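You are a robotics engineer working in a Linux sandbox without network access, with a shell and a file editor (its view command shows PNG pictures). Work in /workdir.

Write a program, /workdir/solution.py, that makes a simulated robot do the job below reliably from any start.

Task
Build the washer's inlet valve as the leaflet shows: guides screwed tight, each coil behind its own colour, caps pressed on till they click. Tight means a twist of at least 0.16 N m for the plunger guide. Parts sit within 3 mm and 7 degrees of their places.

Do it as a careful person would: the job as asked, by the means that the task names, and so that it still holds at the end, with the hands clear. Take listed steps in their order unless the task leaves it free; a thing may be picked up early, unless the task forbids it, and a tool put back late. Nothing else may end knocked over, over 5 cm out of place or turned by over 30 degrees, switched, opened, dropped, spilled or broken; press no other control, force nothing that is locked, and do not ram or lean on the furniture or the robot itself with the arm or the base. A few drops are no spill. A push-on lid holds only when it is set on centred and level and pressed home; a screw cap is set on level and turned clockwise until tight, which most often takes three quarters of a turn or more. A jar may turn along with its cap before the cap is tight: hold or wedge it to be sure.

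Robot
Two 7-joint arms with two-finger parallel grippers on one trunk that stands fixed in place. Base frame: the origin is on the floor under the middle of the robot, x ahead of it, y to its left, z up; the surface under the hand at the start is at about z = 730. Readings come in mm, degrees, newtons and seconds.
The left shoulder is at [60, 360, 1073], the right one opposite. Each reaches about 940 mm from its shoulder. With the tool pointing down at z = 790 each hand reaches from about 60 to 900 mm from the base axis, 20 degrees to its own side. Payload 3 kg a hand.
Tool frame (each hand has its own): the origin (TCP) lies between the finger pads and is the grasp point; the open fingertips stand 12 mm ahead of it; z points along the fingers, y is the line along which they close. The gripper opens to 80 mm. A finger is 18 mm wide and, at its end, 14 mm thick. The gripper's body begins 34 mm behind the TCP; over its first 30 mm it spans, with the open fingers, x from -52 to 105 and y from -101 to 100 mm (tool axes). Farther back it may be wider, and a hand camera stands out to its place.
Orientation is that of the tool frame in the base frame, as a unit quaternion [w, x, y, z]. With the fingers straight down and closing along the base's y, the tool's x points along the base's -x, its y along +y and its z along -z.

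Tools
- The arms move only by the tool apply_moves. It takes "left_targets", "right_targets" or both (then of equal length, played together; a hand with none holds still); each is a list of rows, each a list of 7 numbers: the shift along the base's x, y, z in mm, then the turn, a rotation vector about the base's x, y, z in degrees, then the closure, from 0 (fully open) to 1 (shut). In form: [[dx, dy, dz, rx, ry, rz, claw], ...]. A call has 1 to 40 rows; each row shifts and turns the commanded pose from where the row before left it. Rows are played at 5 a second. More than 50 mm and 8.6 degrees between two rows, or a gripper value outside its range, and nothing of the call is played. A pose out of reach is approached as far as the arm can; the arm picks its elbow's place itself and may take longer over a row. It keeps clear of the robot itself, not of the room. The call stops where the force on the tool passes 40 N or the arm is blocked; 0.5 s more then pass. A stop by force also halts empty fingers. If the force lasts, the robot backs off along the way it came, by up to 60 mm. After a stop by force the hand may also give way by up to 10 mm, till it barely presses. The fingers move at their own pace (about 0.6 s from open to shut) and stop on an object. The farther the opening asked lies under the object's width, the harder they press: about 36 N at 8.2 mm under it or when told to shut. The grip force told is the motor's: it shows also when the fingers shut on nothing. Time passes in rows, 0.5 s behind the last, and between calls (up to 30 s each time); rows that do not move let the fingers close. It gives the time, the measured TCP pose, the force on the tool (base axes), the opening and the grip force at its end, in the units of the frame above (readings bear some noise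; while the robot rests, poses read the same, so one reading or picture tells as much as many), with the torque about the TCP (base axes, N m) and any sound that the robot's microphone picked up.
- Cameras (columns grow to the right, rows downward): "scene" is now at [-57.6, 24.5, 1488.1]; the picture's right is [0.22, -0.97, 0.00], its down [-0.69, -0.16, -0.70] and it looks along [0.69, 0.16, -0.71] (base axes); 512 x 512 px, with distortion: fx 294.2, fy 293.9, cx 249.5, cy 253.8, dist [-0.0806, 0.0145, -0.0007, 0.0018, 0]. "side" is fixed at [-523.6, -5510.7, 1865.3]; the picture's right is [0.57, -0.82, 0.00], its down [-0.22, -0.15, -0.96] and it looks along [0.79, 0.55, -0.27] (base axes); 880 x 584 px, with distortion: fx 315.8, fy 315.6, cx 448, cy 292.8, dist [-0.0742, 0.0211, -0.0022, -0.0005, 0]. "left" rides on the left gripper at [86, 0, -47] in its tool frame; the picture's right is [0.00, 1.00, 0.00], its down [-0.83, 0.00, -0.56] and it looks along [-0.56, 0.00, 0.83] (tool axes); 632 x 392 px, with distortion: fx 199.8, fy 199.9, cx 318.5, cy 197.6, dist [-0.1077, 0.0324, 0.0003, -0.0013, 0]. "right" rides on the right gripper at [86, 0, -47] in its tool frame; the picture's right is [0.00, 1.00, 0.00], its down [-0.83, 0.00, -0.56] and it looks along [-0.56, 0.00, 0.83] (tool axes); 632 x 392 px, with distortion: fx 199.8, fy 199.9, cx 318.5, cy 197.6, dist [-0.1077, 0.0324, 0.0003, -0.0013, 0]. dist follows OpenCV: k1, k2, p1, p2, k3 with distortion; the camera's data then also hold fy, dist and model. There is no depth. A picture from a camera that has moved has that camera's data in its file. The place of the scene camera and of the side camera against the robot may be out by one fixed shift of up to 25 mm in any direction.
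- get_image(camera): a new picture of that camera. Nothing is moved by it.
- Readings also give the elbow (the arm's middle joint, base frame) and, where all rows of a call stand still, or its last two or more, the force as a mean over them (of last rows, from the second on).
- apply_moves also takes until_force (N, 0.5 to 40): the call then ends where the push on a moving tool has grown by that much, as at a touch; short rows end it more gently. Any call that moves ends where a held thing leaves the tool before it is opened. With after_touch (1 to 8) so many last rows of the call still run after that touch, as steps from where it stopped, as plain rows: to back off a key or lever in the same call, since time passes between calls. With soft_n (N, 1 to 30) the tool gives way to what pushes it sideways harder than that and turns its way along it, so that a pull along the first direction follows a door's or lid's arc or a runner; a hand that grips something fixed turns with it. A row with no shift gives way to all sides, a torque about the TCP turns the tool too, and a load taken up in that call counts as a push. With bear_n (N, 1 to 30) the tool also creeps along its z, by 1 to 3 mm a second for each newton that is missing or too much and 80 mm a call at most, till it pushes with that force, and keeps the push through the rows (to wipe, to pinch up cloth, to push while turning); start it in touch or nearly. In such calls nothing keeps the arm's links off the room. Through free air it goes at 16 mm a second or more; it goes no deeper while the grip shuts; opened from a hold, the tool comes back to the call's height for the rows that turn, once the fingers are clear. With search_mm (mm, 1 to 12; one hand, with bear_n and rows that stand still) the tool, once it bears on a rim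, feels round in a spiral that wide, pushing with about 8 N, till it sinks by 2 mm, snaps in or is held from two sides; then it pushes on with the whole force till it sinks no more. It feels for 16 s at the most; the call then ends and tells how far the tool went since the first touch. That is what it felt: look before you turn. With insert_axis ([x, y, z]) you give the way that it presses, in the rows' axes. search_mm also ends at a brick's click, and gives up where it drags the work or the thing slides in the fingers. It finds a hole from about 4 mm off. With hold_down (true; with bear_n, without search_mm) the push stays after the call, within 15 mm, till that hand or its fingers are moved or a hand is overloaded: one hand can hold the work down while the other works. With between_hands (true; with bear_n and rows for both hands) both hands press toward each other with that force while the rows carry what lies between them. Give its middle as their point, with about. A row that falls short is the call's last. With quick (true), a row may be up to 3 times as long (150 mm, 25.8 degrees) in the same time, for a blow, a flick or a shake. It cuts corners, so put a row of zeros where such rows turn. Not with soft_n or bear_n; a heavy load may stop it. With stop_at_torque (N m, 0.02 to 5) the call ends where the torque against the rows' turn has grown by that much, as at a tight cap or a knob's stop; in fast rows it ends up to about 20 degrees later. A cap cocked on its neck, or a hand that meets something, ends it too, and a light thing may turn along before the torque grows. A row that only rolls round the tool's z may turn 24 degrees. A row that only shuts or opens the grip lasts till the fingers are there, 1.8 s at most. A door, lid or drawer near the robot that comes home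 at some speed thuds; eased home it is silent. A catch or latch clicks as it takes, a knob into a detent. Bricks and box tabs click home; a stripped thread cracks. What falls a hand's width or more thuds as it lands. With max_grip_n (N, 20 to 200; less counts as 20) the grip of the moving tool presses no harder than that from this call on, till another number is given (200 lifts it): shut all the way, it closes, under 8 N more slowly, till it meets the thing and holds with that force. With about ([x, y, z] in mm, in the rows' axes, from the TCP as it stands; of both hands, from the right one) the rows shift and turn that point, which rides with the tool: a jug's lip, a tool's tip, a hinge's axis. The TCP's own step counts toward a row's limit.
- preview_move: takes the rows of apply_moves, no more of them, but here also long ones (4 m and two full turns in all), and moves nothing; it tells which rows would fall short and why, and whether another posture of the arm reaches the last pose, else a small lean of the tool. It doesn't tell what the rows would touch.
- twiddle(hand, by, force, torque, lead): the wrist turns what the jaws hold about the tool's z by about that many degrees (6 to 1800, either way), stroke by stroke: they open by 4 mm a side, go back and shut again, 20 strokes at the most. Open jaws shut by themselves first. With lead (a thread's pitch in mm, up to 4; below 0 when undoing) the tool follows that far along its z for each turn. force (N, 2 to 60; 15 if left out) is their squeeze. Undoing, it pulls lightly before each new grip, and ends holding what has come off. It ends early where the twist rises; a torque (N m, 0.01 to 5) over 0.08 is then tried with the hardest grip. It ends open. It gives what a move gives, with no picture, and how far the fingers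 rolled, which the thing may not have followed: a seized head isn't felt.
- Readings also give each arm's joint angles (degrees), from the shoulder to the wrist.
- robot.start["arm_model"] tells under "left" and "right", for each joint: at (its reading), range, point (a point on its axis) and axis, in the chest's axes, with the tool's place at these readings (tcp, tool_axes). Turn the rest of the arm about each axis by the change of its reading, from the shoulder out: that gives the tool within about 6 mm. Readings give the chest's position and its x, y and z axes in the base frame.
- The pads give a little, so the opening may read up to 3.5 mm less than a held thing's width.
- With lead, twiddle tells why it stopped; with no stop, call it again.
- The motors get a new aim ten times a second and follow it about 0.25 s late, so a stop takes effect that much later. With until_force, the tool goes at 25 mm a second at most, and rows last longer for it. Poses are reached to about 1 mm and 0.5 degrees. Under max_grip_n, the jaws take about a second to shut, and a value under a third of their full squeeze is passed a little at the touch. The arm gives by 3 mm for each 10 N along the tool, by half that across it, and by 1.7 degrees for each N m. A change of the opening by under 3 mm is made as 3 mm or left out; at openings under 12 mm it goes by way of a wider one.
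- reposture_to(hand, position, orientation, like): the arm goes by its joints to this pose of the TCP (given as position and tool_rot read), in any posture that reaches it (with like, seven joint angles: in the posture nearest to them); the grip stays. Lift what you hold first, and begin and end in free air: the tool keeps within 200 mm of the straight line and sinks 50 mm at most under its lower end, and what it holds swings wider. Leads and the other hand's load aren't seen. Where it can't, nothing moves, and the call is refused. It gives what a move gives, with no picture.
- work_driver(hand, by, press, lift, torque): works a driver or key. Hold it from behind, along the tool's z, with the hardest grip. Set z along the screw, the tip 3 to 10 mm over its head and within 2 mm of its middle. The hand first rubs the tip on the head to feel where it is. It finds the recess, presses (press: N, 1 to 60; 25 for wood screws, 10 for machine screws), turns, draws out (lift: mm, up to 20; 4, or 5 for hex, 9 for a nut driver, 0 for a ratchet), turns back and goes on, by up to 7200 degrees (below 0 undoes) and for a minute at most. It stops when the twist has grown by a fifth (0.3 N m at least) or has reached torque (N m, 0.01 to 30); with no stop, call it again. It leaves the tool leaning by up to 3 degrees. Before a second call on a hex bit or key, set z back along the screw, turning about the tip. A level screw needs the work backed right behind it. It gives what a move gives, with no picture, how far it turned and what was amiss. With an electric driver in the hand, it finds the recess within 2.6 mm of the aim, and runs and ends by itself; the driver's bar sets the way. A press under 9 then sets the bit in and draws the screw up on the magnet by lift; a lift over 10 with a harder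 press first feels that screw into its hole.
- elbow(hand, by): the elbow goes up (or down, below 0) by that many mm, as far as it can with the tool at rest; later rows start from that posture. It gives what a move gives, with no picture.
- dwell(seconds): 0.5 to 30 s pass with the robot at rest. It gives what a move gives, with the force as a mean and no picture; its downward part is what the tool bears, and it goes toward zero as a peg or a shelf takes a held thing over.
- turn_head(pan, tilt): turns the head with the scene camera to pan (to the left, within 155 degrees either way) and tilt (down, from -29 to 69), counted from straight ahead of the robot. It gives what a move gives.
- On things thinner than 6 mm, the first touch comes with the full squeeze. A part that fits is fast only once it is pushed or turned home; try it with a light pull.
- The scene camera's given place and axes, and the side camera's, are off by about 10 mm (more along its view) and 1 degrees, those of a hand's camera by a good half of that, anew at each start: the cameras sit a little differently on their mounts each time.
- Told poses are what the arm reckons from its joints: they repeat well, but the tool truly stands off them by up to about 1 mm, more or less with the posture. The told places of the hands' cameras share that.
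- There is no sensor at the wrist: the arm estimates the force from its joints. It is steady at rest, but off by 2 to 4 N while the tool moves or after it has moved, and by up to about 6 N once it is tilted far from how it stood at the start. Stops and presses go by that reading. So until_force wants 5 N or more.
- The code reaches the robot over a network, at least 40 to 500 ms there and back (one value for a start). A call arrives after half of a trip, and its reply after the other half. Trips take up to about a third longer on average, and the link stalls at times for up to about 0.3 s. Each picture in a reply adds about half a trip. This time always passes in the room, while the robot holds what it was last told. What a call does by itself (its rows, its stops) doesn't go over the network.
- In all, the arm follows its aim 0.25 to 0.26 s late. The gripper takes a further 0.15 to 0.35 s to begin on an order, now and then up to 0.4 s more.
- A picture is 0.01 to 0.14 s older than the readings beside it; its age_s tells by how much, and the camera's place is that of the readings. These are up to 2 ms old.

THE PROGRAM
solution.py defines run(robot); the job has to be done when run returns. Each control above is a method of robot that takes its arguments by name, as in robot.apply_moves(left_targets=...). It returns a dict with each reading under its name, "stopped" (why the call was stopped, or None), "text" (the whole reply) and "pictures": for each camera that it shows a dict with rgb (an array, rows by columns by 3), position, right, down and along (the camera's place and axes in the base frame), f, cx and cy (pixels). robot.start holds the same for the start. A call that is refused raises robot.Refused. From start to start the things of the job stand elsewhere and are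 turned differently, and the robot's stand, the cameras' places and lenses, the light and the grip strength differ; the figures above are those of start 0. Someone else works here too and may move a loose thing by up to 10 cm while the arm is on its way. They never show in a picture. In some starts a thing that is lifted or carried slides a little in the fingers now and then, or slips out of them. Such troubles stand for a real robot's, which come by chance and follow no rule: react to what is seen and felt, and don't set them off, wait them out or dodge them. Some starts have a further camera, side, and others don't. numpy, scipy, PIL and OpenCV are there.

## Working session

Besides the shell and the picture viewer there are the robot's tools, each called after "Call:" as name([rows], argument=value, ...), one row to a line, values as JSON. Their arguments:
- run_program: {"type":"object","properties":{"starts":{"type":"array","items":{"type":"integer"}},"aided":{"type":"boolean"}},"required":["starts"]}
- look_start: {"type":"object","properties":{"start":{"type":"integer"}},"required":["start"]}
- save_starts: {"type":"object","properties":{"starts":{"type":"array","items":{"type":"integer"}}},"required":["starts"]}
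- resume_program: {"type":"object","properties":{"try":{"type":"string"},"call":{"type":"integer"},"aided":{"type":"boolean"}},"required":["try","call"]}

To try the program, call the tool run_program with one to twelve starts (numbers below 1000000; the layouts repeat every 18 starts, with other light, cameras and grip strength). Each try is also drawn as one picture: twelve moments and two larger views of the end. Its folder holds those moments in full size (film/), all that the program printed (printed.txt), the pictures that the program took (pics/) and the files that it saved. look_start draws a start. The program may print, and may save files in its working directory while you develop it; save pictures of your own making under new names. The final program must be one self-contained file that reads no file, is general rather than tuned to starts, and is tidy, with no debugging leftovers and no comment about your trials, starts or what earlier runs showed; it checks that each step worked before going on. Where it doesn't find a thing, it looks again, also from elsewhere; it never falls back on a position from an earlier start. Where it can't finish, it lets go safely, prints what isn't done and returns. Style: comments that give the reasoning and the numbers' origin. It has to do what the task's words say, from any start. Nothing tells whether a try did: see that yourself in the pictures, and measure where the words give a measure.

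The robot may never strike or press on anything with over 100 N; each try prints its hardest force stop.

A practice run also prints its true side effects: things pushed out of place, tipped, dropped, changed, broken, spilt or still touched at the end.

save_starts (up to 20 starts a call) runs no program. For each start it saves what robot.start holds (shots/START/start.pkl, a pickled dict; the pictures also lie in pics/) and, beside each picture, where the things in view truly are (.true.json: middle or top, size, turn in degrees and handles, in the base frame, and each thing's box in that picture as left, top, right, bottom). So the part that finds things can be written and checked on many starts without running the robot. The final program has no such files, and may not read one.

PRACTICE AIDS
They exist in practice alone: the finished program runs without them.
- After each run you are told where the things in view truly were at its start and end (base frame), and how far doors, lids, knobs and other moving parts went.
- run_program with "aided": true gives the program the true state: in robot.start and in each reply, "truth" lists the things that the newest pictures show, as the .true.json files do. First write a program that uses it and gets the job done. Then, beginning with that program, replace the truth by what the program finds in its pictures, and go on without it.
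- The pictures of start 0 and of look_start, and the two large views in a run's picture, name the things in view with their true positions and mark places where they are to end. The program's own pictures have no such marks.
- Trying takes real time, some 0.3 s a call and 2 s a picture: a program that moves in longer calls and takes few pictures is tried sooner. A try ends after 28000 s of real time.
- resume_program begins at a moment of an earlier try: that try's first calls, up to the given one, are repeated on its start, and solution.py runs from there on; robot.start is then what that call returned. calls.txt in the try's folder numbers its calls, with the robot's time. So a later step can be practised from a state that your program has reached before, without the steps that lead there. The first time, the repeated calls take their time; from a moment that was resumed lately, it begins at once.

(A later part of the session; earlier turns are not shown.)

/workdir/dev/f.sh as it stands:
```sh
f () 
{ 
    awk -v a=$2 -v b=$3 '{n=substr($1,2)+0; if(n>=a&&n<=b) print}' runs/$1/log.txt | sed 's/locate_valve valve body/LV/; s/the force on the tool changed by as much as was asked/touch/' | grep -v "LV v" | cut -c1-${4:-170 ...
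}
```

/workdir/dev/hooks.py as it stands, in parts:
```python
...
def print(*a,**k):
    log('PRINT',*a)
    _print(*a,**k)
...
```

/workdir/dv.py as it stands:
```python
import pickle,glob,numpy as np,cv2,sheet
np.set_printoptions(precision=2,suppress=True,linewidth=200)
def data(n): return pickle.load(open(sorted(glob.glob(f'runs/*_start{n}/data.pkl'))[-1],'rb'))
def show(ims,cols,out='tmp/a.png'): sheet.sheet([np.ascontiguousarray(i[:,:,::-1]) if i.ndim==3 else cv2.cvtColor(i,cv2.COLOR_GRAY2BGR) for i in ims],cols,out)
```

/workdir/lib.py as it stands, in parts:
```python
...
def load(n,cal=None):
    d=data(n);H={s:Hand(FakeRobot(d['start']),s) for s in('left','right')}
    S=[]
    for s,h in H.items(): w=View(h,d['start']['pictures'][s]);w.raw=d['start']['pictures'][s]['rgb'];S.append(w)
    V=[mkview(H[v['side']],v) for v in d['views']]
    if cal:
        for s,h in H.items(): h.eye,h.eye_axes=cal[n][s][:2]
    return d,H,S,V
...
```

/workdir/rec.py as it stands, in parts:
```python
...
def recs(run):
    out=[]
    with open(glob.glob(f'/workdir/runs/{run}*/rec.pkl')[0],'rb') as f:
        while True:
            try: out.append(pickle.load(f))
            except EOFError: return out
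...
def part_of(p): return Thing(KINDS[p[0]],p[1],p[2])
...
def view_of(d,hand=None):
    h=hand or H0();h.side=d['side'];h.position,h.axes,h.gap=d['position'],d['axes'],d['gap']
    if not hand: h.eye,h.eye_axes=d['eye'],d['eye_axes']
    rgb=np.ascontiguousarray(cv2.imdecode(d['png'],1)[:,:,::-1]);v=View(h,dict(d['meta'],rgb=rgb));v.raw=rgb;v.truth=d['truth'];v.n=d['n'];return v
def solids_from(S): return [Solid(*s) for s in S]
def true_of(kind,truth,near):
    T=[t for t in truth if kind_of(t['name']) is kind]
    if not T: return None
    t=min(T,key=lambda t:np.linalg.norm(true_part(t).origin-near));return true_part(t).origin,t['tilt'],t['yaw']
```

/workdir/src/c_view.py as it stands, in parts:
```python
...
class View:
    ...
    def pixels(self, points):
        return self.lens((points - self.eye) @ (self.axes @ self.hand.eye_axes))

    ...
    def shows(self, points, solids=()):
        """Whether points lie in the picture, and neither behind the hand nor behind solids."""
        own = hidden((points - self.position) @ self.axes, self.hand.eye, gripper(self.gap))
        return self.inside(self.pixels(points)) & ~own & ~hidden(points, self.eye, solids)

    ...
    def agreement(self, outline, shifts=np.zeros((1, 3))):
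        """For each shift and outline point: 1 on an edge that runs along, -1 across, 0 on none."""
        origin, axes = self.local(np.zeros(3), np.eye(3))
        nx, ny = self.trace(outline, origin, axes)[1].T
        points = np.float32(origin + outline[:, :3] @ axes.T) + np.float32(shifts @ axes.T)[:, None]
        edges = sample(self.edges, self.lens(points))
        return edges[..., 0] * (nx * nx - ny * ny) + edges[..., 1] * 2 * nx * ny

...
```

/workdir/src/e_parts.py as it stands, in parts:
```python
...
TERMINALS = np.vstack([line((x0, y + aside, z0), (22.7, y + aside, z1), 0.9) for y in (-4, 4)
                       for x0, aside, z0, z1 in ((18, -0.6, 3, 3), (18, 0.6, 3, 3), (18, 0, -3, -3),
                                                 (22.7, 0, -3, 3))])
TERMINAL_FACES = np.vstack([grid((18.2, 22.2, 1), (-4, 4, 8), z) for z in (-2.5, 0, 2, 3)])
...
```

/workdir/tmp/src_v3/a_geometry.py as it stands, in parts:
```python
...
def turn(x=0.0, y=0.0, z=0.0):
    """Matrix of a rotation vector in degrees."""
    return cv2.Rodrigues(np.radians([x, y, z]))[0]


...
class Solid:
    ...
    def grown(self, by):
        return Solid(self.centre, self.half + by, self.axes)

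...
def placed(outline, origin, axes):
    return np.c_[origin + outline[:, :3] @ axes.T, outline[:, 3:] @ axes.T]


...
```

Call:
run_program(starts=[105,93,95,97,101], aided=true)

```text
start 105: the program ran to its end; ended at 1159 s after 516 calls; force stops 1, the hardest at 40 N; side effects: none; picture: runs/032_start105/film.png
truly, at the start (base frame, mm): diaphragm middle [472.0, 42.0, 751.0], turned -79.0 degrees; plunger middle [682.0, 284.0, 758.0], turned 107.0 degrees; red coil middle [682.0, -285.0, 753.0], turned -90.0 degrees; diaphragm middle [528.0, -51.0, 751.0], turned -90.0 degrees; plunger middle [505.0, 10.0, 758.0], turned 104.0 degrees; blue coil middle [512.0, -190.0, 753.0], turned -90.0 degrees; diaphragm middle [475.0, 339.0, 741.0], turned 165.0 degrees; plunger middle [560.0, -94.0, 758.0], turned 16.0 degrees; yellow coil middle [687.0, -200.0, 753.0], turned -90.0 degrees; inlet filter middle [765.0, -159.0, 762.0], turned -88.0 degrees; plunger guide middle [690.0, 150.0, 771.0], turned -90.0 degrees; coil cap middle [595.0, -180.0, 746.0], turned -90.0 degrees; plunger guide middle [705.0, 230.0, 771.0], turned -90.0 degrees; coil cap middle [595.0, -242.0, 746.0], turned -90.0 degrees; plunger guide middle [571.0, 250.0, 760.0], turned -179.0 degrees; coil cap middle [595.0, -323.0, 746.0], turned -118.0 degrees
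truly, at the end (base frame, mm): red coil middle [691.0, 45.0, 810.0], turned -90.0 degrees; blue coil middle [692.0, -19.0, 810.0], turned -89.0 degrees; yellow coil middle [693.0, -84.0, 810.0], turned -91.0 degrees; inlet filter middle [632.0, -20.0, 776.0], turned -87.0 degrees; plunger guide middle [688.0, 44.0, 801.0], turned -96.0 degrees; coil cap middle [688.0, 44.0, 830.0], turned -75.0 degrees; plunger guide middle [689.0, -20.0, 801.0], turned -105.0 degrees; coil cap middle [689.0, -20.0, 830.0], turned -89.0 degrees; plunger guide middle [690.0, -84.0, 801.0], turned -114.0 degrees; coil cap middle [690.0, -84.0, 830.0], turned -103.0 degrees
The valve is built.

start 93: the program ran to its end; ended at 1157 s after 492 calls; force stops 0; side effects: none; picture: runs/032_start93/film.png
truly, at the start (base frame, mm): diaphragm middle [691.0, 293.0, 751.0], turned -133.0 degrees; plunger middle [532.0, -62.0, 758.0], turned -131.0 degrees; red coil middle [682.0, -285.0, 753.0], turned -90.0 degrees; diaphragm middle [522.0, -10.0, 751.0], turned -61.0 degrees; plunger middle [780.0, 12.0, 758.0], turned -162.0 degrees; blue coil middle [512.0, -190.0, 753.0], turned -90.0 degrees; diaphragm middle [521.0, 288.0, 751.0], turned -87.0 degrees; plunger middle [764.0, -85.0, 758.0], turned 134.0 degrees; yellow coil middle [687.0, -200.0, 753.0], turned -90.0 degrees; inlet filter middle [474.0, -244.0, 762.0], turned 86.0 degrees; plunger guide middle [707.0, 140.0, 760.0], turned -78.0 degrees; coil cap middle [595.0, -180.0, 746.0], turned -90.0 degrees; plunger guide middle [705.0, 230.0, 771.0], turned -90.0 degrees; coil cap middle [595.0, -242.0, 746.0], turned -90.0 degrees; plunger guide middle [590.0, 265.0, 771.0], turned -90.0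 degrees; coil cap middle [602.0, -292.0, 746.0], turned -80.0 degrees
truly, at the end (base frame, mm): diaphragm middle [690.0, -18.0, 781.0], turned -132.0 degrees; plunger middle [690.0, -82.0, 799.0], turned -130.0 degrees; red coil middle [691.0, 45.0, 810.0], turned -90.0 degrees; diaphragm middle [689.0, 46.0, 781.0], turned -60.0 degrees; plunger middle [688.0, 46.0, 799.0], turned -161.0 degrees; blue coil middle [691.0, -18.0, 810.0], turned -88.0 degrees; diaphragm middle [690.0, -82.0, 781.0], turned -116.0 degrees; plunger middle [690.0, -18.0, 799.0], turned 135.0 degrees; yellow coil middle [693.0, -82.0, 810.0], turned -91.0 degrees; inlet filter middle [632.0, -18.0, 776.0], turned 86.0 degrees; plunger guide middle [690.0, -82.0, 801.0], turned -19.0 degrees; coil cap middle [689.0, 46.0, 830.0], turned -74.0 degrees; plunger guide middle [689.0, 46.0, 801.0], turned -90.0 degrees; coil cap middle [690.0, -18.0, 830.0], turned -105.0 degrees; plunger guide middle [690.0, -18.0, 801.0], turned -105.0 degrees; coil cap middle [690.0, -82.0, 830.0], turned -65.0 degrees
The valve is built.

start 95: the program ran to its end; ended at 1369 s after 547 calls; force stops 0; side effects: none; picture: runs/032_start95/film.png
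truly, at the start (base frame, mm): diaphragm middle [512.0, 115.0, 751.0], turned -79.0 degrees; plunger middle [616.0, 1.0, 758.0], turned -60.0 degrees; red coil middle [733.0, -185.0, 753.0], turned -90.0 degrees; diaphragm middle [578.0, -38.0, 751.0], turned -165.0 degrees; plunger middle [755.0, 378.0, 758.0], turned -78.0 degrees; blue coil middle [563.0, -90.0, 753.0], turned -90.0 degrees; diaphragm middle [607.0, 183.0, 751.0], turned -105.0 degrees; plunger middle [623.0, 63.0, 758.0], turned 31.0 degrees; yellow coil middle [738.0, -100.0, 753.0], turned -90.0 degrees; inlet filter middle [591.0, 78.0, 762.0], turned 17.0 degrees; plunger guide middle [727.0, 275.0, 760.0], turned 155.0 degrees; coil cap middle [645.0, -80.0, 746.0], turned -90.0 degrees; plunger guide middle [755.0, 330.0, 771.0], turned -90.0 degrees; coil cap middle [645.0, -142.0, 746.0], turned -90.0 degrees; plunger guide middle [640.0, 365.0, 771.0], turned -90.0 degrees; coil cap middle [645.0, -204.0, 746.0], turned -90.0 degrees
truly, at the end (base frame, mm): red coil middle [744.0, 145.0, 810.0], turned -92.0 degrees; blue coil middle [743.0, 81.0, 810.0], turned -84.0 degrees; yellow coil middle [744.0, 16.0, 810.0], turned -92.0 degrees; inlet filter middle [683.0, 81.0, 776.0], turned -15.0 degrees; plunger guide middle [741.0, 17.0, 801.0], turned 4.0 degrees; coil cap middle [741.0, 145.0, 830.0], turned -90.0 degrees; plunger guide middle [741.0, 145.0, 801.0], turned -97.0 degrees; coil cap middle [741.0, 81.0, 830.0], turned -75.0 degrees; plunger guide middle [741.0, 81.0, 801.0], turned -99.0 degrees; coil cap middle [741.0, 17.0, 830.0], turned -89.0 degrees
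plunger at the blue seat: the left hand was stopped on its way
The valve is built.

start 97: the program ran to its end; ended at 1266 s after 544 calls; force stops 0; side effects: none; picture: runs/032_start97/film.png
truly, at the start (base frame, mm): diaphragm middle [336.0, -133.0, 741.0], turned -79.0 degrees; plunger middle [396.0, -161.0, 758.0], turned 41.0 degrees; red coil middle [582.0, -335.0, 753.0], turned -90.0 degrees; diaphragm middle [508.0, 66.0, 751.0], turned 86.0 degrees; plunger middle [557.0, 189.0, 758.0], turned 107.0 degrees; blue coil middle [412.0, -240.0, 753.0], turned -90.0 degrees; diaphragm middle [355.0, 63.0, 751.0], turned -13.0 degrees; plunger middle [363.0, 239.0, 758.0], turned 154.0 degrees; yellow coil middle [587.0, -250.0, 753.0], turned -90.0 degrees; inlet filter middle [352.0, -289.0, 762.0], turned 59.0 degrees; plunger guide middle [590.0, 100.0, 771.0], turned -90.0 degrees; coil cap middle [495.0, -230.0, 746.0], turned -90.0 degrees; plunger guide middle [605.0, 180.0, 771.0], turned -90.0 degrees; coil cap middle [495.0, -292.0, 746.0], turned -90.0 degrees; plunger guide middle [479.0, 193.0, 760.0], turned -17.0 degrees; coil cap middle [479.0, -350.0, 746.0], turned 50.0 degrees
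truly, at the end (base frame, mm): red coil middle [593.0, -7.0, 810.0], turned -91.0 degrees; blue coil middle [592.0, -70.0, 810.0], turned -90.0 degrees; yellow coil middle [592.0, -134.0, 810.0], turned -91.0 degrees; inlet filter middle [532.0, -70.0, 776.0], turned 59.0 degrees; plunger guide middle [590.0, -6.0, 801.0], turned -86.0 degrees; coil cap middle [590.0, -6.0, 830.0], turned -75.0 degrees; plunger guide middle [590.0, -70.0, 801.0], turned -84.0 degrees; coil cap middle [590.0, -70.0, 830.0], turned -89.0 degrees; plunger guide middle [589.0, -134.0, 801.0], turned 55.0 degrees; coil cap middle [589.0, -134.0, 830.0], turned 65.0 degrees
guide at the blue seat: the guide isn't where it was
The valve is built.

start 101: the program ran to its end; ended at 1697 s after 670 calls; force stops 0; side effects: none; picture: runs/032_start101/film.png
truly, at the start (base frame, mm): diaphragm middle [622.0, 205.0, 751.0], turned 14.0 degrees; plunger middle [480.0, -29.0, 758.0], turned 93.0 degrees; red coil middle [682.0, -235.0, 753.0], turned -90.0 degrees; diaphragm middle [560.0, 23.0, 751.0], turned -90.0 degrees; plunger middle [476.0, -76.0, 758.0], turned -153.0 degrees; blue coil middle [512.0, -140.0, 753.0], turned -90.0 degrees; diaphragm middle [454.0, 88.0, 751.0], turned 122.0 degrees; plunger middle [503.0, 140.0, 758.0], turned -170.0 degrees; yellow coil middle [687.0, -150.0, 753.0], turned -90.0 degrees; inlet filter middle [530.0, -213.0, 762.0], turned 158.0 degrees; plunger guide middle [679.0, 183.0, 760.0], turned -84.0 degrees; coil cap middle [595.0, -130.0, 746.0], turned -90.0 degrees; plunger guide middle [705.0, 280.0, 771.0], turned -90.0 degrees; coil cap middle [595.0, -192.0, 746.0], turned -90.0 degrees; plunger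 guide middle [590.0, 315.0, 771.0], turned -90.0 degrees; coil cap middle [595.0, -254.0, 746.0], turned -90.0 degrees
truly, at the end (base frame, mm): red coil middle [692.0, 94.0, 810.0], turned -89.0 degrees; blue coil middle [691.0, 30.0, 810.0], turned -90.0 degrees; yellow coil middle [692.0, -34.0, 810.0], turned -89.0 degrees; inlet filter middle [632.0, 30.0, 776.0], turned 158.0 degrees; plunger guide middle [689.0, -34.0, 801.0], turned 22.0 degrees; coil cap middle [690.0, 94.0, 830.0], turned -90.0 degrees; plunger guide middle [690.0, 94.0, 801.0], turned -93.0 degrees; coil cap middle [689.0, 30.0, 830.0], turned -75.0 degrees; plunger guide middle [689.0, 30.0, 801.0], turned -105.0 degrees; coil cap middle [689.0, -34.0, 830.0], turned -88.0 degrees
guide at the red seat: the jaws didn't close on the guide
guide at the red seat: the left hand was stopped on its way
blue coil at the blue seat: the right hand was stopped on its way
The valve is built.
```

```bash
cd /workdir && python3 dev/sum.py 032
```

```text
== 032_start101 [670 1697s] end
  [34 16/0/16] 
140 guide at the red seat: the jaws didn't close on the guide
   148 gauge NONE guide at the red seat; 152 gauge NONE guide at the red seat; 152 gauge NONE diaphragm at the yellow seat; R [182 10/6/12] 
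193 guid l apply {} z 883.9 gap 0.0 F [-2.2, 1.1, -0.2] STOP  3 the held thing left the tool 
193 guide at the red seat: the left hand was stopped on its way
   201 gauge NONE guide at the red seat; 205 gauge NONE guide at the red seat; [230 10/6/12] 244:guid:touch830 296:guid:touch831 297:guid:touch831 
340 plan guide [ 21.2 157.6  20.7] 1s None 
340 plan guide [ 21.2 157.6  20.7] 2s None 
340 plan guide [ 21.2 157.6  20.7] 3s None 389:guid:touch830 
471 blue r apply {} z 871.5 gap 0.0 F [0.7, -2.9, 0.9] STOP  4 the held thing left the tool 
471 blue coil at the blue seat: the right hand was stopped on its way
   479 gauge NONE blue coil at the blue seat; 483 gauge NONE blue coil at the blue seat; [509 6/10/12] R R 624:cap:touch839 649:filt:touch813 
658 filt r apply {'until_force': 15} z 810.1 gap 0.0 F [-0.6, -1.4, 3.1] STOP  20 the force on the tool changed by as much as was asked 
670 The valve is built.
  
== 032_start105 [516 1159s] end
  [34 16/0/16] 
71 plan diaphragm [-215.6  359.6    2.3] 1s None 
71 plan diaphragm [-215.6  359.6    2.3] 3s None 83:diap:touch765 84:diap:touch765 167:guid:touch832 168:guid:touch831 219:guid:touch830 292:guid:touch830 R 376:blue:touch842 377:blue:touch842 378:blue:touch841 404:yell:touch828 494:filt:touch814 495:filt:touch813 496:filt:SEARCH 
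504 filt r apply {'until_force': 15} z 810.0 gap 0.0 F [-0.5, -0.8, 2.6] STOP  14 the force on the tool changed by as much as was asked 
516 The valve is built.
  
== 032_start93 [492 1156s] end
  [34 16/0/16] 146:guid:touch830 147:guid:touch830 198:guid:touch831 
240 plan guide [ 48.9 168.5  20.1] 1s None 272:guid:touch829 356:blue:touch842 R 384:yell:touch826 
480 filt r apply {'until_force': 15} z 810.7 gap 0.0 F [0.0, -0.9, -0.7] STOP  19 the force on the tool changed by as much as was asked 
492 The valve is built.
  
== 032_start95 [547 1369s] end
  [34 16/0/16] 
109 plun l apply {} z 837.9 gap 0.0 F [0.5, -0.5, -1.1] STOP  4 the held thing left the tool 
109 plunger at the blue seat: the left hand was stopped on its way
   117 gauge NONE plunger at the blue seat; 121 gauge NONE plunger at the blue seat; [146 12/4/12] 316:guid:touch829 R 521:filt:touch819 522:filt:touch815 523:filt:touch815 524:filt:SEARCH 
533 filt r apply {'until_force': 15} z 815.5 gap 0.0 F [-3.2, 1.0, -0.4] STOP  23 the force on the tool changed by as much as was asked 
534 filt r apply {'until_force': 28} z 810.9 gap 0.0 F [-0.6, 0.6, 4.7] STOP  21 the force on the tool changed by as much as was asked 
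547 The valve is built.
  
== 032_start97 [544 1266s] end
  [34 16/0/16] R 66:diap:touch793 
193 guide at the blue seat: the guide isn't where it was
   202 gauge NONE guide at the blue seat; 206 gauge NONE guide at the blue seat; [232 9/7/12] R 247:guid:touch829 320:guid:touch830 R R 522:filt:touch812 523:filt:touch812 
531 filt r apply {'until_force': 15} z 814.8 gap 0.0 F [1.2, 1.1, 2.5] STOP  14 the force on the tool changed by as much as was asked 
532 filt r apply {'until_force': 28} z 810.3 gap 0.0 F [0.9, 1.1, 4.0] STOP  17 the force on the tool changed by as much as was asked 
544 The valve is built.
  
```

```bash
cd /workdir && . dev/f.sh; grep -n -i "40 N\|passed" runs/032_start105/log.txt runs/032_start105/calls.txt | cut -c1-260 | head; echo; f 032_start105 370 382 200; echo; grep -n "blue coil" runs/032_start95/log.txt | cut -c1-200
```

```text
runs/032_start105/log.txt:53:[167 341s]    l apply {'until_force': 6} z 832.6 gap 16.5 F [0.3, -0.3, 0.0] M [0.28, -0.1, -0.02] STOP  38 the force on the tool passed its limit at 40 N (the readings are from after the stop) 

[374 876s]   check_hold_true_[0.4_0.5_0.1] blue coil v1 sc 0.75 moved [0.  0.  0.7] 0.0 err [ 0.4 -0.5  0.8] tilt 0/0 head -89/-89
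[376 882s]    r apply {'until_force': 6} z 842.2 gap 35.4 F [0.8, -0.1, 1.4] M [-0.03, -0.16, 0.22] STOP  18 touch 
[377 884s]    r apply {'until_force': 6} z 842.2 gap 35.4 F [0.7, -0.3, 1.8] M [-0.03, -0.14, 0.22] STOP  4 touch 
[378 886s]    r apply {'until_force': 12} z 841.5 gap 35.4 F [0.9, 0.4, 0.8] M [-0.2, -0.18, 0.23] STOP  7 touch 

115:[389 994s]   inspect blue coil moved [-0.1 -0.1  0. ] err [ 0.5 -0.2 -0. ] tilt 0/0 head -90/-90
117:[393 1006s] plan blue coil [-180.9 -170.1   13. ] 0s left [0. 0.] -> [-0.  0.] lv 10 c 15.5 skew 0 play 14
118:[397 1018s]   take blue coil v2 sc 0.81 moved [ 0.1 -0.1  1. ] 0.0 err [ 0.6 -0.3  1. ] tilt 0/0 head -90/-90
119:[402 1028s]   check_hold_true_[-0.___0.5__0.9] blue coil v1 sc 0.74 moved [0.  0.  0.6] 0.0 err [-0.  -0.5  1.5] tilt 0/0 head -90/-85
122:[410 1051s]   gauge blue coil v2 sc 0.72 moved [-0.5  0.4  1.2] 0.5 err [-0.3  0.2  1.7] tilt 0/0 head -90/-84
190:[544 1356s]   gauge blue coil v3 sc 0.66 moved [-0.1  0.2  1.1] 1.5 err [0.  0.1 1.3] tilt 2/0 head -90/-84
```

```bash
cd /workdir && . dev/f.sh; f 032_start105 155 172 220; awk '$1>=160 && $1<=172' runs/032_start105/moves.txt | cut -c1-200; echo; f 032_start95 385 412 200;  awk '$1>=393 && $1<=408' runs/032_start95/moves.txt | cut -c1-200
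```

```text
[156 313s] plan guide [ -1.  169.8  31. ] 1s left [-15.   0.] -> [-15.   0.] lv 23 c 19.0 skew 0 play 14
[160 322s]   take guide v2 sc 0.57 moved [0.5 0.6 0.6] 0.0 err [0.2 0.4 0.5] tilt 0/0 head -90/-90
[165 331s]   check_hold_true_[_0.2_-0.4_-0.1] guide v1 sc 0.60 moved [0.  0.  0.7] 0.0 err [0.3 0.3 0.6] tilt 0/0 head -90/-90
[167 341s]    l apply {'until_force': 6} z 832.6 gap 16.5 F [0.3, -0.3, 0.0] M [0.28, -0.1, -0.02] STOP  38 the force on the tool passed its limit at 40 N (the readings are from after the stop) 
[168 342s]    l apply {'until_force': 6} z 831.1 gap 16.4 F [0.8, -1.0, 0.8] M [0.18, -0.19, 0.16] STOP  3 touch 
[171 345s]   gauge guide v1 sc 0.46 moved [0.3 0.  3.5] 0.4 err [-0.   0.6  0.8] tilt 0/0 head -89/-96
[172 345s] stroke left [48.  0.] [-192.    0.] 1s
161 324.4 l 5 {'until_force': 10} [690.1, 150.8, 819.4] 30.9 [0.4, -0.9, 0.5] [0.15, -0.15, 0.2] [9.7, 39.9, 9.4, 99.9, -8.8, 41.3, 8.8]
162 326.6 l 8 {'until_force': 10} [690.5, 150.5, 794.4] 30.9 [1.1, 0.7, -0.1] [0.01, 0.14, 0.22] [10.3, 42.7, 8.8, 99.4, -9.4, 38.5, 9.3]
163 328.2 l 3 {} [690.5, 150.4, 794.4] 16.8 [0.5, -1.0, 0.5] [0.17, 0.05, 0.15] [10.2, 42.7, 8.9, 99.4, -9.5, 38.6, 8.9]
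164 331.1 l 11 {} [691.5, 44.3, 889.4] 16.8 [0.6, -0.2, 0.9] [0.14, 0.03, 0.02] [17.6, 39.7, 11.1, 88.5, -8.8, 52.5, 16.2]
166 332.9 l 5 {'until_force': 10} [691.9, 44.2, 875.8] 16.8 [0.4, -0.8, 0.3] [0.05, 0.02, 0.17] [17.7, 40.9, 10.9, 88.5, -9.0, 51.2, 16.3]
167 341.1 l 39 {'until_force': 6} [690.2, 43.6, 832.6] 16.5 [0.3, -0.3, 0.0] [0.28, -0.1, -0.02] [18.4, 44.9, 10.0, 88.6, -9.6, 47.3, 17.3]
168 342.4 l 3 {'until_force': 6} [691.2, 44.0, 831.1] 16.4 [0.8, -1.0, 0.8] [0.18, -0.19, 0.16] [18.3, 45.2, 10.0, 88.2, -9.6, 47.6, 17.2]
169 343.9 l 3 {} [691.2, 44.1, 831.1] 30.4 [0.5, -1.3, 0.9] [0.18, -0.17, 0.16] [18.3, 45.2, 10.0, 88.2, -9.6, 47.6, 17.2]
170 345.1 l 3 {} [690.8, 44.2, 897.5] 30.4 [-0.4, -0.4, 0.3] [0.04, -0.16, -0.15] [17.8, 39.0, 10.8, 88.4, -8.4, 53.5, 16.6]

[389 994s]   terminals 0 err [ 0.5 -0.2 -0. ] tilt 0/0 head -90/-90
[389 994s]   inspect blue coil moved [-0.1 -0.1  0. ] err [ 0.5 -0.2 -0. ] tilt 0/0 head -90/-90
[391 1006s]    r repos {'hand': 'right', 'position': [560.0, -570.0, 950.0], 'orientation': [0, 0, 1, 0], 'like': [-20, 10, -2, 125, 1, 45, -23]} z 950.1 gap 45.8 F [-0.4, 0.3, -1.4] M [-0.01, -0.25, 
[393 1006s] plan blue coil [-180.9 -170.1   13. ] 0s left [0. 0.] -> [-0.  0.] lv 10 c 15.5 skew 0 play 14
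[397 1018s]   take blue coil v2 sc 0.81 moved [ 0.1 -0.1  1. ] 0.0 err [ 0.6 -0.3  1. ] tilt 0/0 head -90/-90
[402 1028s]   check_hold_true_[-0.___0.5__0.9] blue coil v1 sc 0.74 moved [0.  0.  0.6] 0.0 err [-0.  -0.5  1.5] tilt 0/0 head -90/-85
[410 1051s]   gauge blue coil v2 sc 0.72 moved [-0.5  0.4  1.2] 0.5 err [-0.3  0.2  1.7] tilt 0/0 head -90/-84
[410 1051s]   terminals 4 err [-0.3  0.2  1.7] tilt 0/0 head -86/-84
394 1013.3 l 29 {} [556.8, -110.5, 797.7] 50.1 [0.7, 0.6, -1.6] [0.0, 0.17, 0.07] [23.0, 48.1, 23.7, 93.0, -25.4, 44.3, -31.6]
396 1018.0 l 17 {} [560.0, -90.2, 805.0] 50.1 [0.7, 1.1, -1.2] [-0.02, 0.03, -0.02] [34.3, 42.7, 8.6, 97.4, -9.0, 40.5, 47.4]
398 1020.5 l 6 {'until_force': 10} [560.3, -90.3, 788.4] 50.1 [-1.0, 1.3, -1.3] [-0.09, -0.08, 0.21] [34.5, 44.5, 8.2, 96.8, -9.2, 39.2, 47.5]
399 1022.9 l 8 {'until_force': 10} [560.1, -90.4, 763.3] 50.1 [0.7, 0.4, -2.4] [-0.12, 0.15, 0.19] [34.9, 47.6, 7.8, 95.7, -9.5, 37.3, 47.7]
400 1024.7 l 3 {} [560.0, -90.3, 763.4] 35.5 [0.6, 0.4, -2.3] [-0.11, 0.16, 0.2] [34.9, 47.6, 7.8, 95.7, -9.6, 37.3, 47.7]
401 1028.5 l 15 {} [740.5, 81.3, 874.2] 35.5 [0.6, 1.1, -1.8] [-0.04, 0.11, 0.05] [17.8, 46.3, 6.0, 78.8, -5.3, 55.2, 25.0]
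403 1030.9 l 5 {'until_force': 10} [740.7, 81.3, 859.7] 35.5 [0.6, 1.1, -0.9] [-0.06, 0.17, 0.19] [17.9, 47.5, 5.9, 78.7, -5.4, 53.9, 25.0]
404 1038.5 l 34 {'until_force': 6} [740.7, 80.3, 820.9] 35.5 [1.3, 0.5, -0.2] [0.02, 0.19, 0.24] [18.1, 51.3, 5.6, 78.1, -5.7, 50.7, 25.2]
405 1040.1 l 3 {} [740.1, 80.3, 820.1] 49.5 [0.8, 0.6, -0.1] [-0.03, 0.13, 0.1] [18.2, 51.3, 5.6, 78.2, -5.7, 50.6, 25.2]
406 1041.5 l 3 {} [739.5, 80.0, 880.5] 49.5 [-0.4, 0.6, -0.5] [-0.02, -0.07, 0.05] [18.0, 45.6, 5.9, 78.9, -5.2, 55.6, 25.0]
407 1045.5 l 16 {} [741.0, 45.0, 851.4] 49.5 [-0.2, 1.5, -0.9] [-0.01, 0.06, 0.0] [11.7, 53.2, 19.1, 72.5, -18.3, 57.2, -48.4]
```

```bash
cd /workdir && . dev/f.sh; f 032_start101 130 141 200; awk '$1>=134 && $1<=143' runs/032_start101/moves.txt | cut -c1-170; f 032_start101 182 194 200; grep -h "terminals" runs/03[12]*/log.txt runs/024*/log.txt | sed -E 's/.*head (-?[0-9]+)\/(-?[0-9]+)/\1 \2/' | awk '{d=$1-$2; while(d>180)d-=360; while(d<-180)d+=360; c[d]++} END{for(k in c) print k, c[k]}' | sort -n | tr '\n' ';'; cat rec.py; cat lib.py | head -60
```

```text
[131 290s]   gauge plunger v1 sc 0.63 moved [-0.2 -0.1  0.2] 0.5 err [ 0.8 -1.1  1.3] tilt 1/0 head -90/-153
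[133 290s] plan guide [ 14.  250.5  31. ] 1s left [0. 0.] -> [-15.   0.] lv 23 c 19.0 skew 0 play 14
[137 301s]   take guide v2 sc 0.59 moved [0.4 0.1 0.5] 0.0 err [ 0.8 -0.6  0.7] tilt 0/0 head -90/-90
[140 308s] PRINT guide at the red seat: the jaws didn't close on the guide
134 296.0 l 15 {} [707.5, 272.7, 832.6] 31.0 [-5.3, 1.6, 1.1] [-0.19, -0.47, 0.28] [18.3, 37.0, -11.4, 103.2, 10.4, 40.7, -88.7]
136 300.8 l 17 {} [705.1, 279.6, 836.3] 31.0 [-2.3, 0.1, 1.1] [0.1, -0.3, 0.2] [32.5, 39.6, -27.7, 103.1, 25.5, 43.6, -8.6]
138 303.4 l 6 {'until_force': 10} [705.3, 279.4, 820.2] 31.0 [-3.2, 1.1, 1.4] [0.13, -0.27, 0.03] [32.8, 41.6, -28.0, 102.7, 27.5, 42.6, -9.8]
139 305.8 l 8 {'until_force': 10} [706.4, 279.6, 794.4] 31.0 [-1.9, 2.3, 2.2] [-0.08, -0.17, 0.14] [31.5, 44.6, -26.3, 101.7, 28.7, 40.6, -10.5]
140 307.9 l 3 {} [705.8, 279.5, 793.8] 0.0 [-3.3, 1.7, 0.1] [-0.03, -0.19, 0.18] [31.7, 44.6, -26.5, 101.7, 28.5, 40.5, -10.1]
141 309.7 l 3 {} [705.8, 279.6, 793.8] 10.0 [-3.3, 1.7, 0.1] [-0.03, -0.19, 0.18] [31.7, 44.6, -26.5, 101.7, 28.5, 40.5, -10.1]
142 311.1 l 3 {} [706.4, 279.8, 844.0] 10.0 [-2.7, 0.5, -1.9] [0.1, -0.24, 0.12] [33.3, 39.1, -28.7, 102.9, 25.3, 44.5, -8.4]
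143 314.5 l 13 {} [701.1, 35.4, 851.1] 10.0 [-2.3, 1.4, -1.0] [0.01, -0.33, 0.16] [48.7, 49.5, -28.6, 83.0, 26.6, 54.7, 35.3]
[182 399s] search 10 fitted 6 views 12 24s valve [690.9  28.7 740.3] -0.08 leaflet [145.  -18.5  -7. ] 0.4
[182 399s]      guide [ 21.  156.8  20.9] 0.49 tilt 90 err [ 0.3 -0.4  1.1] tilt 90/90 head -85/5
[185 430s] plan guide [-62.1 216.7  31. ] 1s left [-15.   0.] -> [-15.   0.] lv 23 c 19.0 skew 0 play 14
[189 441s]   take guide v2 sc 0.55 moved [0.5 0.5 0.6] 0.0 err [ 0.7 -0.8  0.8] tilt 0/0 head -90/-91
[193 450s]    l apply {} z 883.9 gap 0.0 F [-2.2, 1.1, -0.2] M [-0.08, -0.19, 0.09] STOP  3 the held thing left the tool 
[193 450s] PRINT guide at the red seat: the left hand was stopped on its way
-2 4;-1 20;0 65;1 44;2 9;3 1;from lib import *
def recs(run):
    out=[]
    with open(glob.glob(f'/workdir/runs/{run}*/rec.pkl')[0],'rb') as f:
        while True:
            try: out.append(pickle.load(f))
            except EOFError: return out
KINDS={k.name:k for k in (VALVE,BOARD,LEAFLET,DIAPHRAGM,PLUNGER,GUIDE,CAP,FILTER,*COILS.values())}
def part_of(p): return Thing(KINDS[p[0]],p[1],p[2])
class H0: pass
def view_of(d,hand=None):
    h=hand or H0();h.side=d['side'];h.position,h.axes,h.gap=d['position'],d['axes'],d['gap']
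    if not hand: h.eye,h.eye_axes=d['eye'],d['eye_axes']
    rgb=np.ascontiguousarray(cv2.imdecode(d['png'],1)[:,:,::-1]);v=View(h,dict(d['meta'],rgb=rgb));v.raw=rgb;v.truth=d['truth'];v.n=d['n'];return v
def solids_from(S): return [Solid(*s) for s in S]
def true_of(kind,truth,near):
    T=[t for t in truth if kind_of(t['name']) is kind]
    if not T: return None
    t=min(T,key=lambda t:np.linalg.norm(true_part(t).origin-near));return true_part(t).origin,t['tilt'],t['yaw']
import glob,pickle,types,time,sys
exec(''.join(open(f).read() for f in sorted(glob.glob('/workdir/src/*.py'))))
from dv import data,show
STARTS=[0,1,2]+list(range(21,36))
class FakeRobot:
    def __init__(s,start): s.start=start
def mkview(hand,v):
    hand.position,hand.axes,hand.gap=v['position'],v['axes'],v['gap'];w=View(hand,v['pic']);w.raw=v['pic']['rgb'];w.tag=v.get('tag');w.truth=v.get('truth');return w
def load(n,cal=None):
    d=data(n);H={s:Hand(FakeRobot(d['start']),s) for s in('left','right')}
    S=[]
    for s,h in H.items(): w=View(h,d['start']['pictures'][s]);w.raw=d['start']['pictures'][s]['rgb'];S.append(w)
    V=[mkview(H[v['side']],v) for v in d['views']]
    if cal:
        for s,h in H.items(): h.eye,h.eye_axes=cal[n][s][:2]
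    return d,H,S,V
def draw(view,pix,crop=None,k=2.,cols=None):
    x0,y0,x1,y1=crop or (0,0,*view.size)
    x0,y0,x1,y1=map(int,(x0,y0,x1,y1))
    im=cv2.warpAffine(view.raw,np.float32([[k,0,(.5-x0)*k-.5],[0,k,(.5-y0)*k-.5]]),(int((x1-x0)*k),int((y1-y0)*k)),flags=cv2.INTER_CUBIC)
    for i,u in enumerate(pix): cv2.circle(im,tuple(np.round(((u-[x0,y0]+.5)*k-.5)*16).astype(int)),8,(0,255,0) if cols is None else cols[i],-1,shift=4)
    return im
def kind_of(name):
    for k,K in (('cap',CAP),('guide',GUIDE),('plunger',PLUNGER),*[(c+' coil',k) for c,k in COILS.items()],('filter',FILTER),('diaphragm',DIAPHRAGM)):
        if k in name: return K
def truths(V):
    T={}
    for v in V:
        for t in [t for t in v.truth or [] if kind_of(t['name'])]: T[(t['name'],tuple(np.round(np.array(t['centre'])/1)))]=t
    return list(T.values())
def true_part(t):
    K=kind_of(t['name']);c=np.array(t['centre'],float)
    if K in COILS.values(): return Thing(K,c-2.5*turn(z=t['yaw'])[:,1],turn(z=t['yaw']+90))
    return Thing(K,c)
CAL=pickle.load(open('/workdir/tmp/cal1.pkl','rb'))
def scene(n):
    d,H,S,V=load(n,CAL);o,y=CAL[n]['bench'];return Room(Thing(VALVE,o,turn(z=y)),list(H.values())),V,truths(V)
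```

```bash
cd /workdir && cat > tmp/term.py <<'E'
from rec import *
import glob,os
from multiprocessing import Pool
def scores(coil,views,solids):
    solids = solids + [solid.grown(1) for solid in coil.solids]
    outline = np.vstack([placed(TERMINALS, coil.origin, turn(z=yaw)) for yaw in range(360)])
    faces = np.array([coil.origin + TERMINAL_FACES @ turn(z=yaw).T for yaw in range(360)])
    total, count = np.zeros((2, 360)), np.full((2, 360), 8.0)
    for view in views:
        tones = view.tones(view.pixels(faces))
        odd = np.linalg.norm(tones - median_filter(tones, (61, 1, 1), mode="wrap"), axis=2)
        for i, (points, score) in enumerate(((outline[:, :3], view.agreement(outline)),(faces.reshape(-1, 3), odd / (odd + 0.3)))):
            shown = view.shows(points, solids).reshape(360, -1)
            total[i] += (score.reshape(360, -1) * shown).sum(1)
            count[i] += shown.sum(1)
    return (total / count).sum(0)
def job(run):
    out=[]
    for r in recs(run):
        if r['what']=='gauge' and 'coil' in r['part'][0] and len(r['views'])>=2:
            V=[view_of(v) for v in r['views']];p=part_of(r['seen']);t=true_of(p.kind,[t for v in V for t in v.truth],p.origin)
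            if not t or np.linalg.norm(t[0]-p.origin)>5: continue
            out.append((run,r['n'],p.kind.name,len(V),t[2]+90,scores(p,V,solids_from(r['solids']))))
    return out
if __name__=='__main__':
    R=[os.path.basename(d) for k in('024','031','032') for d in sorted(glob.glob(f'runs/{k}*'))]
    with Pool(4) as P: O=sum(P.map(job,R),[])
    pickle.dump(O,open('tmp/term.pkl','wb'))
E
nproc; export PYTHONPATH=$PYTHONPATH:tmp:.; time python3 tmp/term.py; python3 - <<'E'
import pickle,numpy as np
O=pickle.load(open('/workdir/tmp/term.pkl','rb'));w=lambda a:(a+180)%360-180
d=w(np.arange(360))
for nv in (2,3):
    E=[];F=[];P=[];Q=[]
    for run,n,k,v,t,s in O:
        if v!=nv: continue
        a=(s+0.3*np.exp(-(d/30)**2)).argmax();E.append(w(a-t));F.append(w(s.argmax()-t));P.append(s[a]);Q.append(s[np.abs(w(d-t))>12].max())
    print(nv,len(E),np.round(E),'\n raw',np.round(F),'\n peak',np.round(P,2),'\n other',np.round(Q,2))
E
```

```text
2
2 42 [ 1.  1.  2.  0.  0. -1.  0.  1.  0.  0.  1.  0.  0.  0.  0.  1.  1.  1.
  0.  0.  1.  1.  0.  1.  0.  1.  1.  1.  0.  1.  0. -1. -1.  1.  1.  2.
  1.  1.  0.  1.  0.  2.] 
 raw [  1.   1.   2.   0.   0.  -1.   0.   1.   0.   0.   1. -20.   0.   0.
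   0.   1.   1.   1.   0.   0.   1.   1.   0.   1.   0.   1.   1.   1.
   0.   1.   0.  -1.  -1.   1.   1.   2.   1.   1.   0.   1.   0.   2.] 
 peak [0.53 0.7  0.62 0.74 0.77 0.6  0.52 0.59 0.87 0.74 0.83 0.62 0.78 1.02
 0.77 0.54 0.56 0.76 0.74 0.85 0.9  0.6  0.65 0.93 0.71 0.71 0.69 0.73
 0.84 0.69 1.   0.81 0.8  0.66 0.76 0.78 0.62 0.71 0.96 0.76 0.77 0.6 ] 
 other [0.45 0.42 0.56 0.53 0.45 0.51 0.43 0.38 0.64 0.6  0.62 0.64 0.55 0.65
 0.66 0.44 0.4  0.4  0.5  0.53 0.74 0.53 0.4  0.59 0.54 0.59 0.64 0.6
 0.46 0.65 0.6  0.6  0.73 0.48 0.63 0.65 0.45 0.46 0.76 0.51 0.5  0.56]
3 55 [ 1.  2.  1.  1.  1.  0.  1.  2.  0.  0.  1.  0.  0.  1.  0. -1.  0.  0.
  0.  2.  1.  0.  1. -1.  0.  0.  0.  0.  1.  1. -1.  1.  0.  0.  0.  0.
 -2.  1. -1. -1. -2.  0. -1. -1.  1.  0.  1.  0.  0.  0.  1.  0. -1.  0.
 -1.] 
 raw [ 1.  2.  1.  0.  1.  0.  1.  2.  0.  0.  2.  0.  0.  1.  0. -1.  0.  0.
  0.  2.  1.  0.  1. -1.  0.  0.  0.  0.  1.  1. -1.  1.  0.  0.  0.  0.
 -2.  1. -1. -1. -2.  0. -1. -1.  1.  0.  1.  0.  0.  0.  1.  0. -1.  0.
 -1.] 
 peak [1.01 0.77 0.95 0.98 0.68 0.92 1.01 0.63 0.91 0.98 0.67 0.85 1.   0.81
 0.93 0.96 0.87 0.86 0.79 0.85 0.8  0.85 0.87 0.8  1.1  0.81 0.87 0.9
 0.7  0.88 1.09 0.87 0.86 0.96 0.74 0.88 0.89 0.73 0.76 0.73 0.94 0.84
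 0.73 0.9  0.87 0.85 1.01 0.77 0.89 0.95 0.81 0.83 0.97 0.82 0.77] 
 other [0.62 0.44 0.72 0.61 0.39 0.69 0.62 0.39 0.67 0.63 0.42 0.67 0.66 0.44
 0.67 0.62 0.45 0.71 0.5  0.45 0.67 0.64 0.62 0.59 0.68 0.5  0.69 0.62
 0.38 0.63 0.65 0.56 0.58 0.58 0.46 0.68 0.6  0.49 0.56 0.53 0.65 0.56
 0.54 0.65 0.59 0.62 0.59 0.5  0.67 0.6  0.38 0.59 0.6  0.6  0.6 ]
real	0m24.955s
user	0m46.385s
sys	0m2.414s
```

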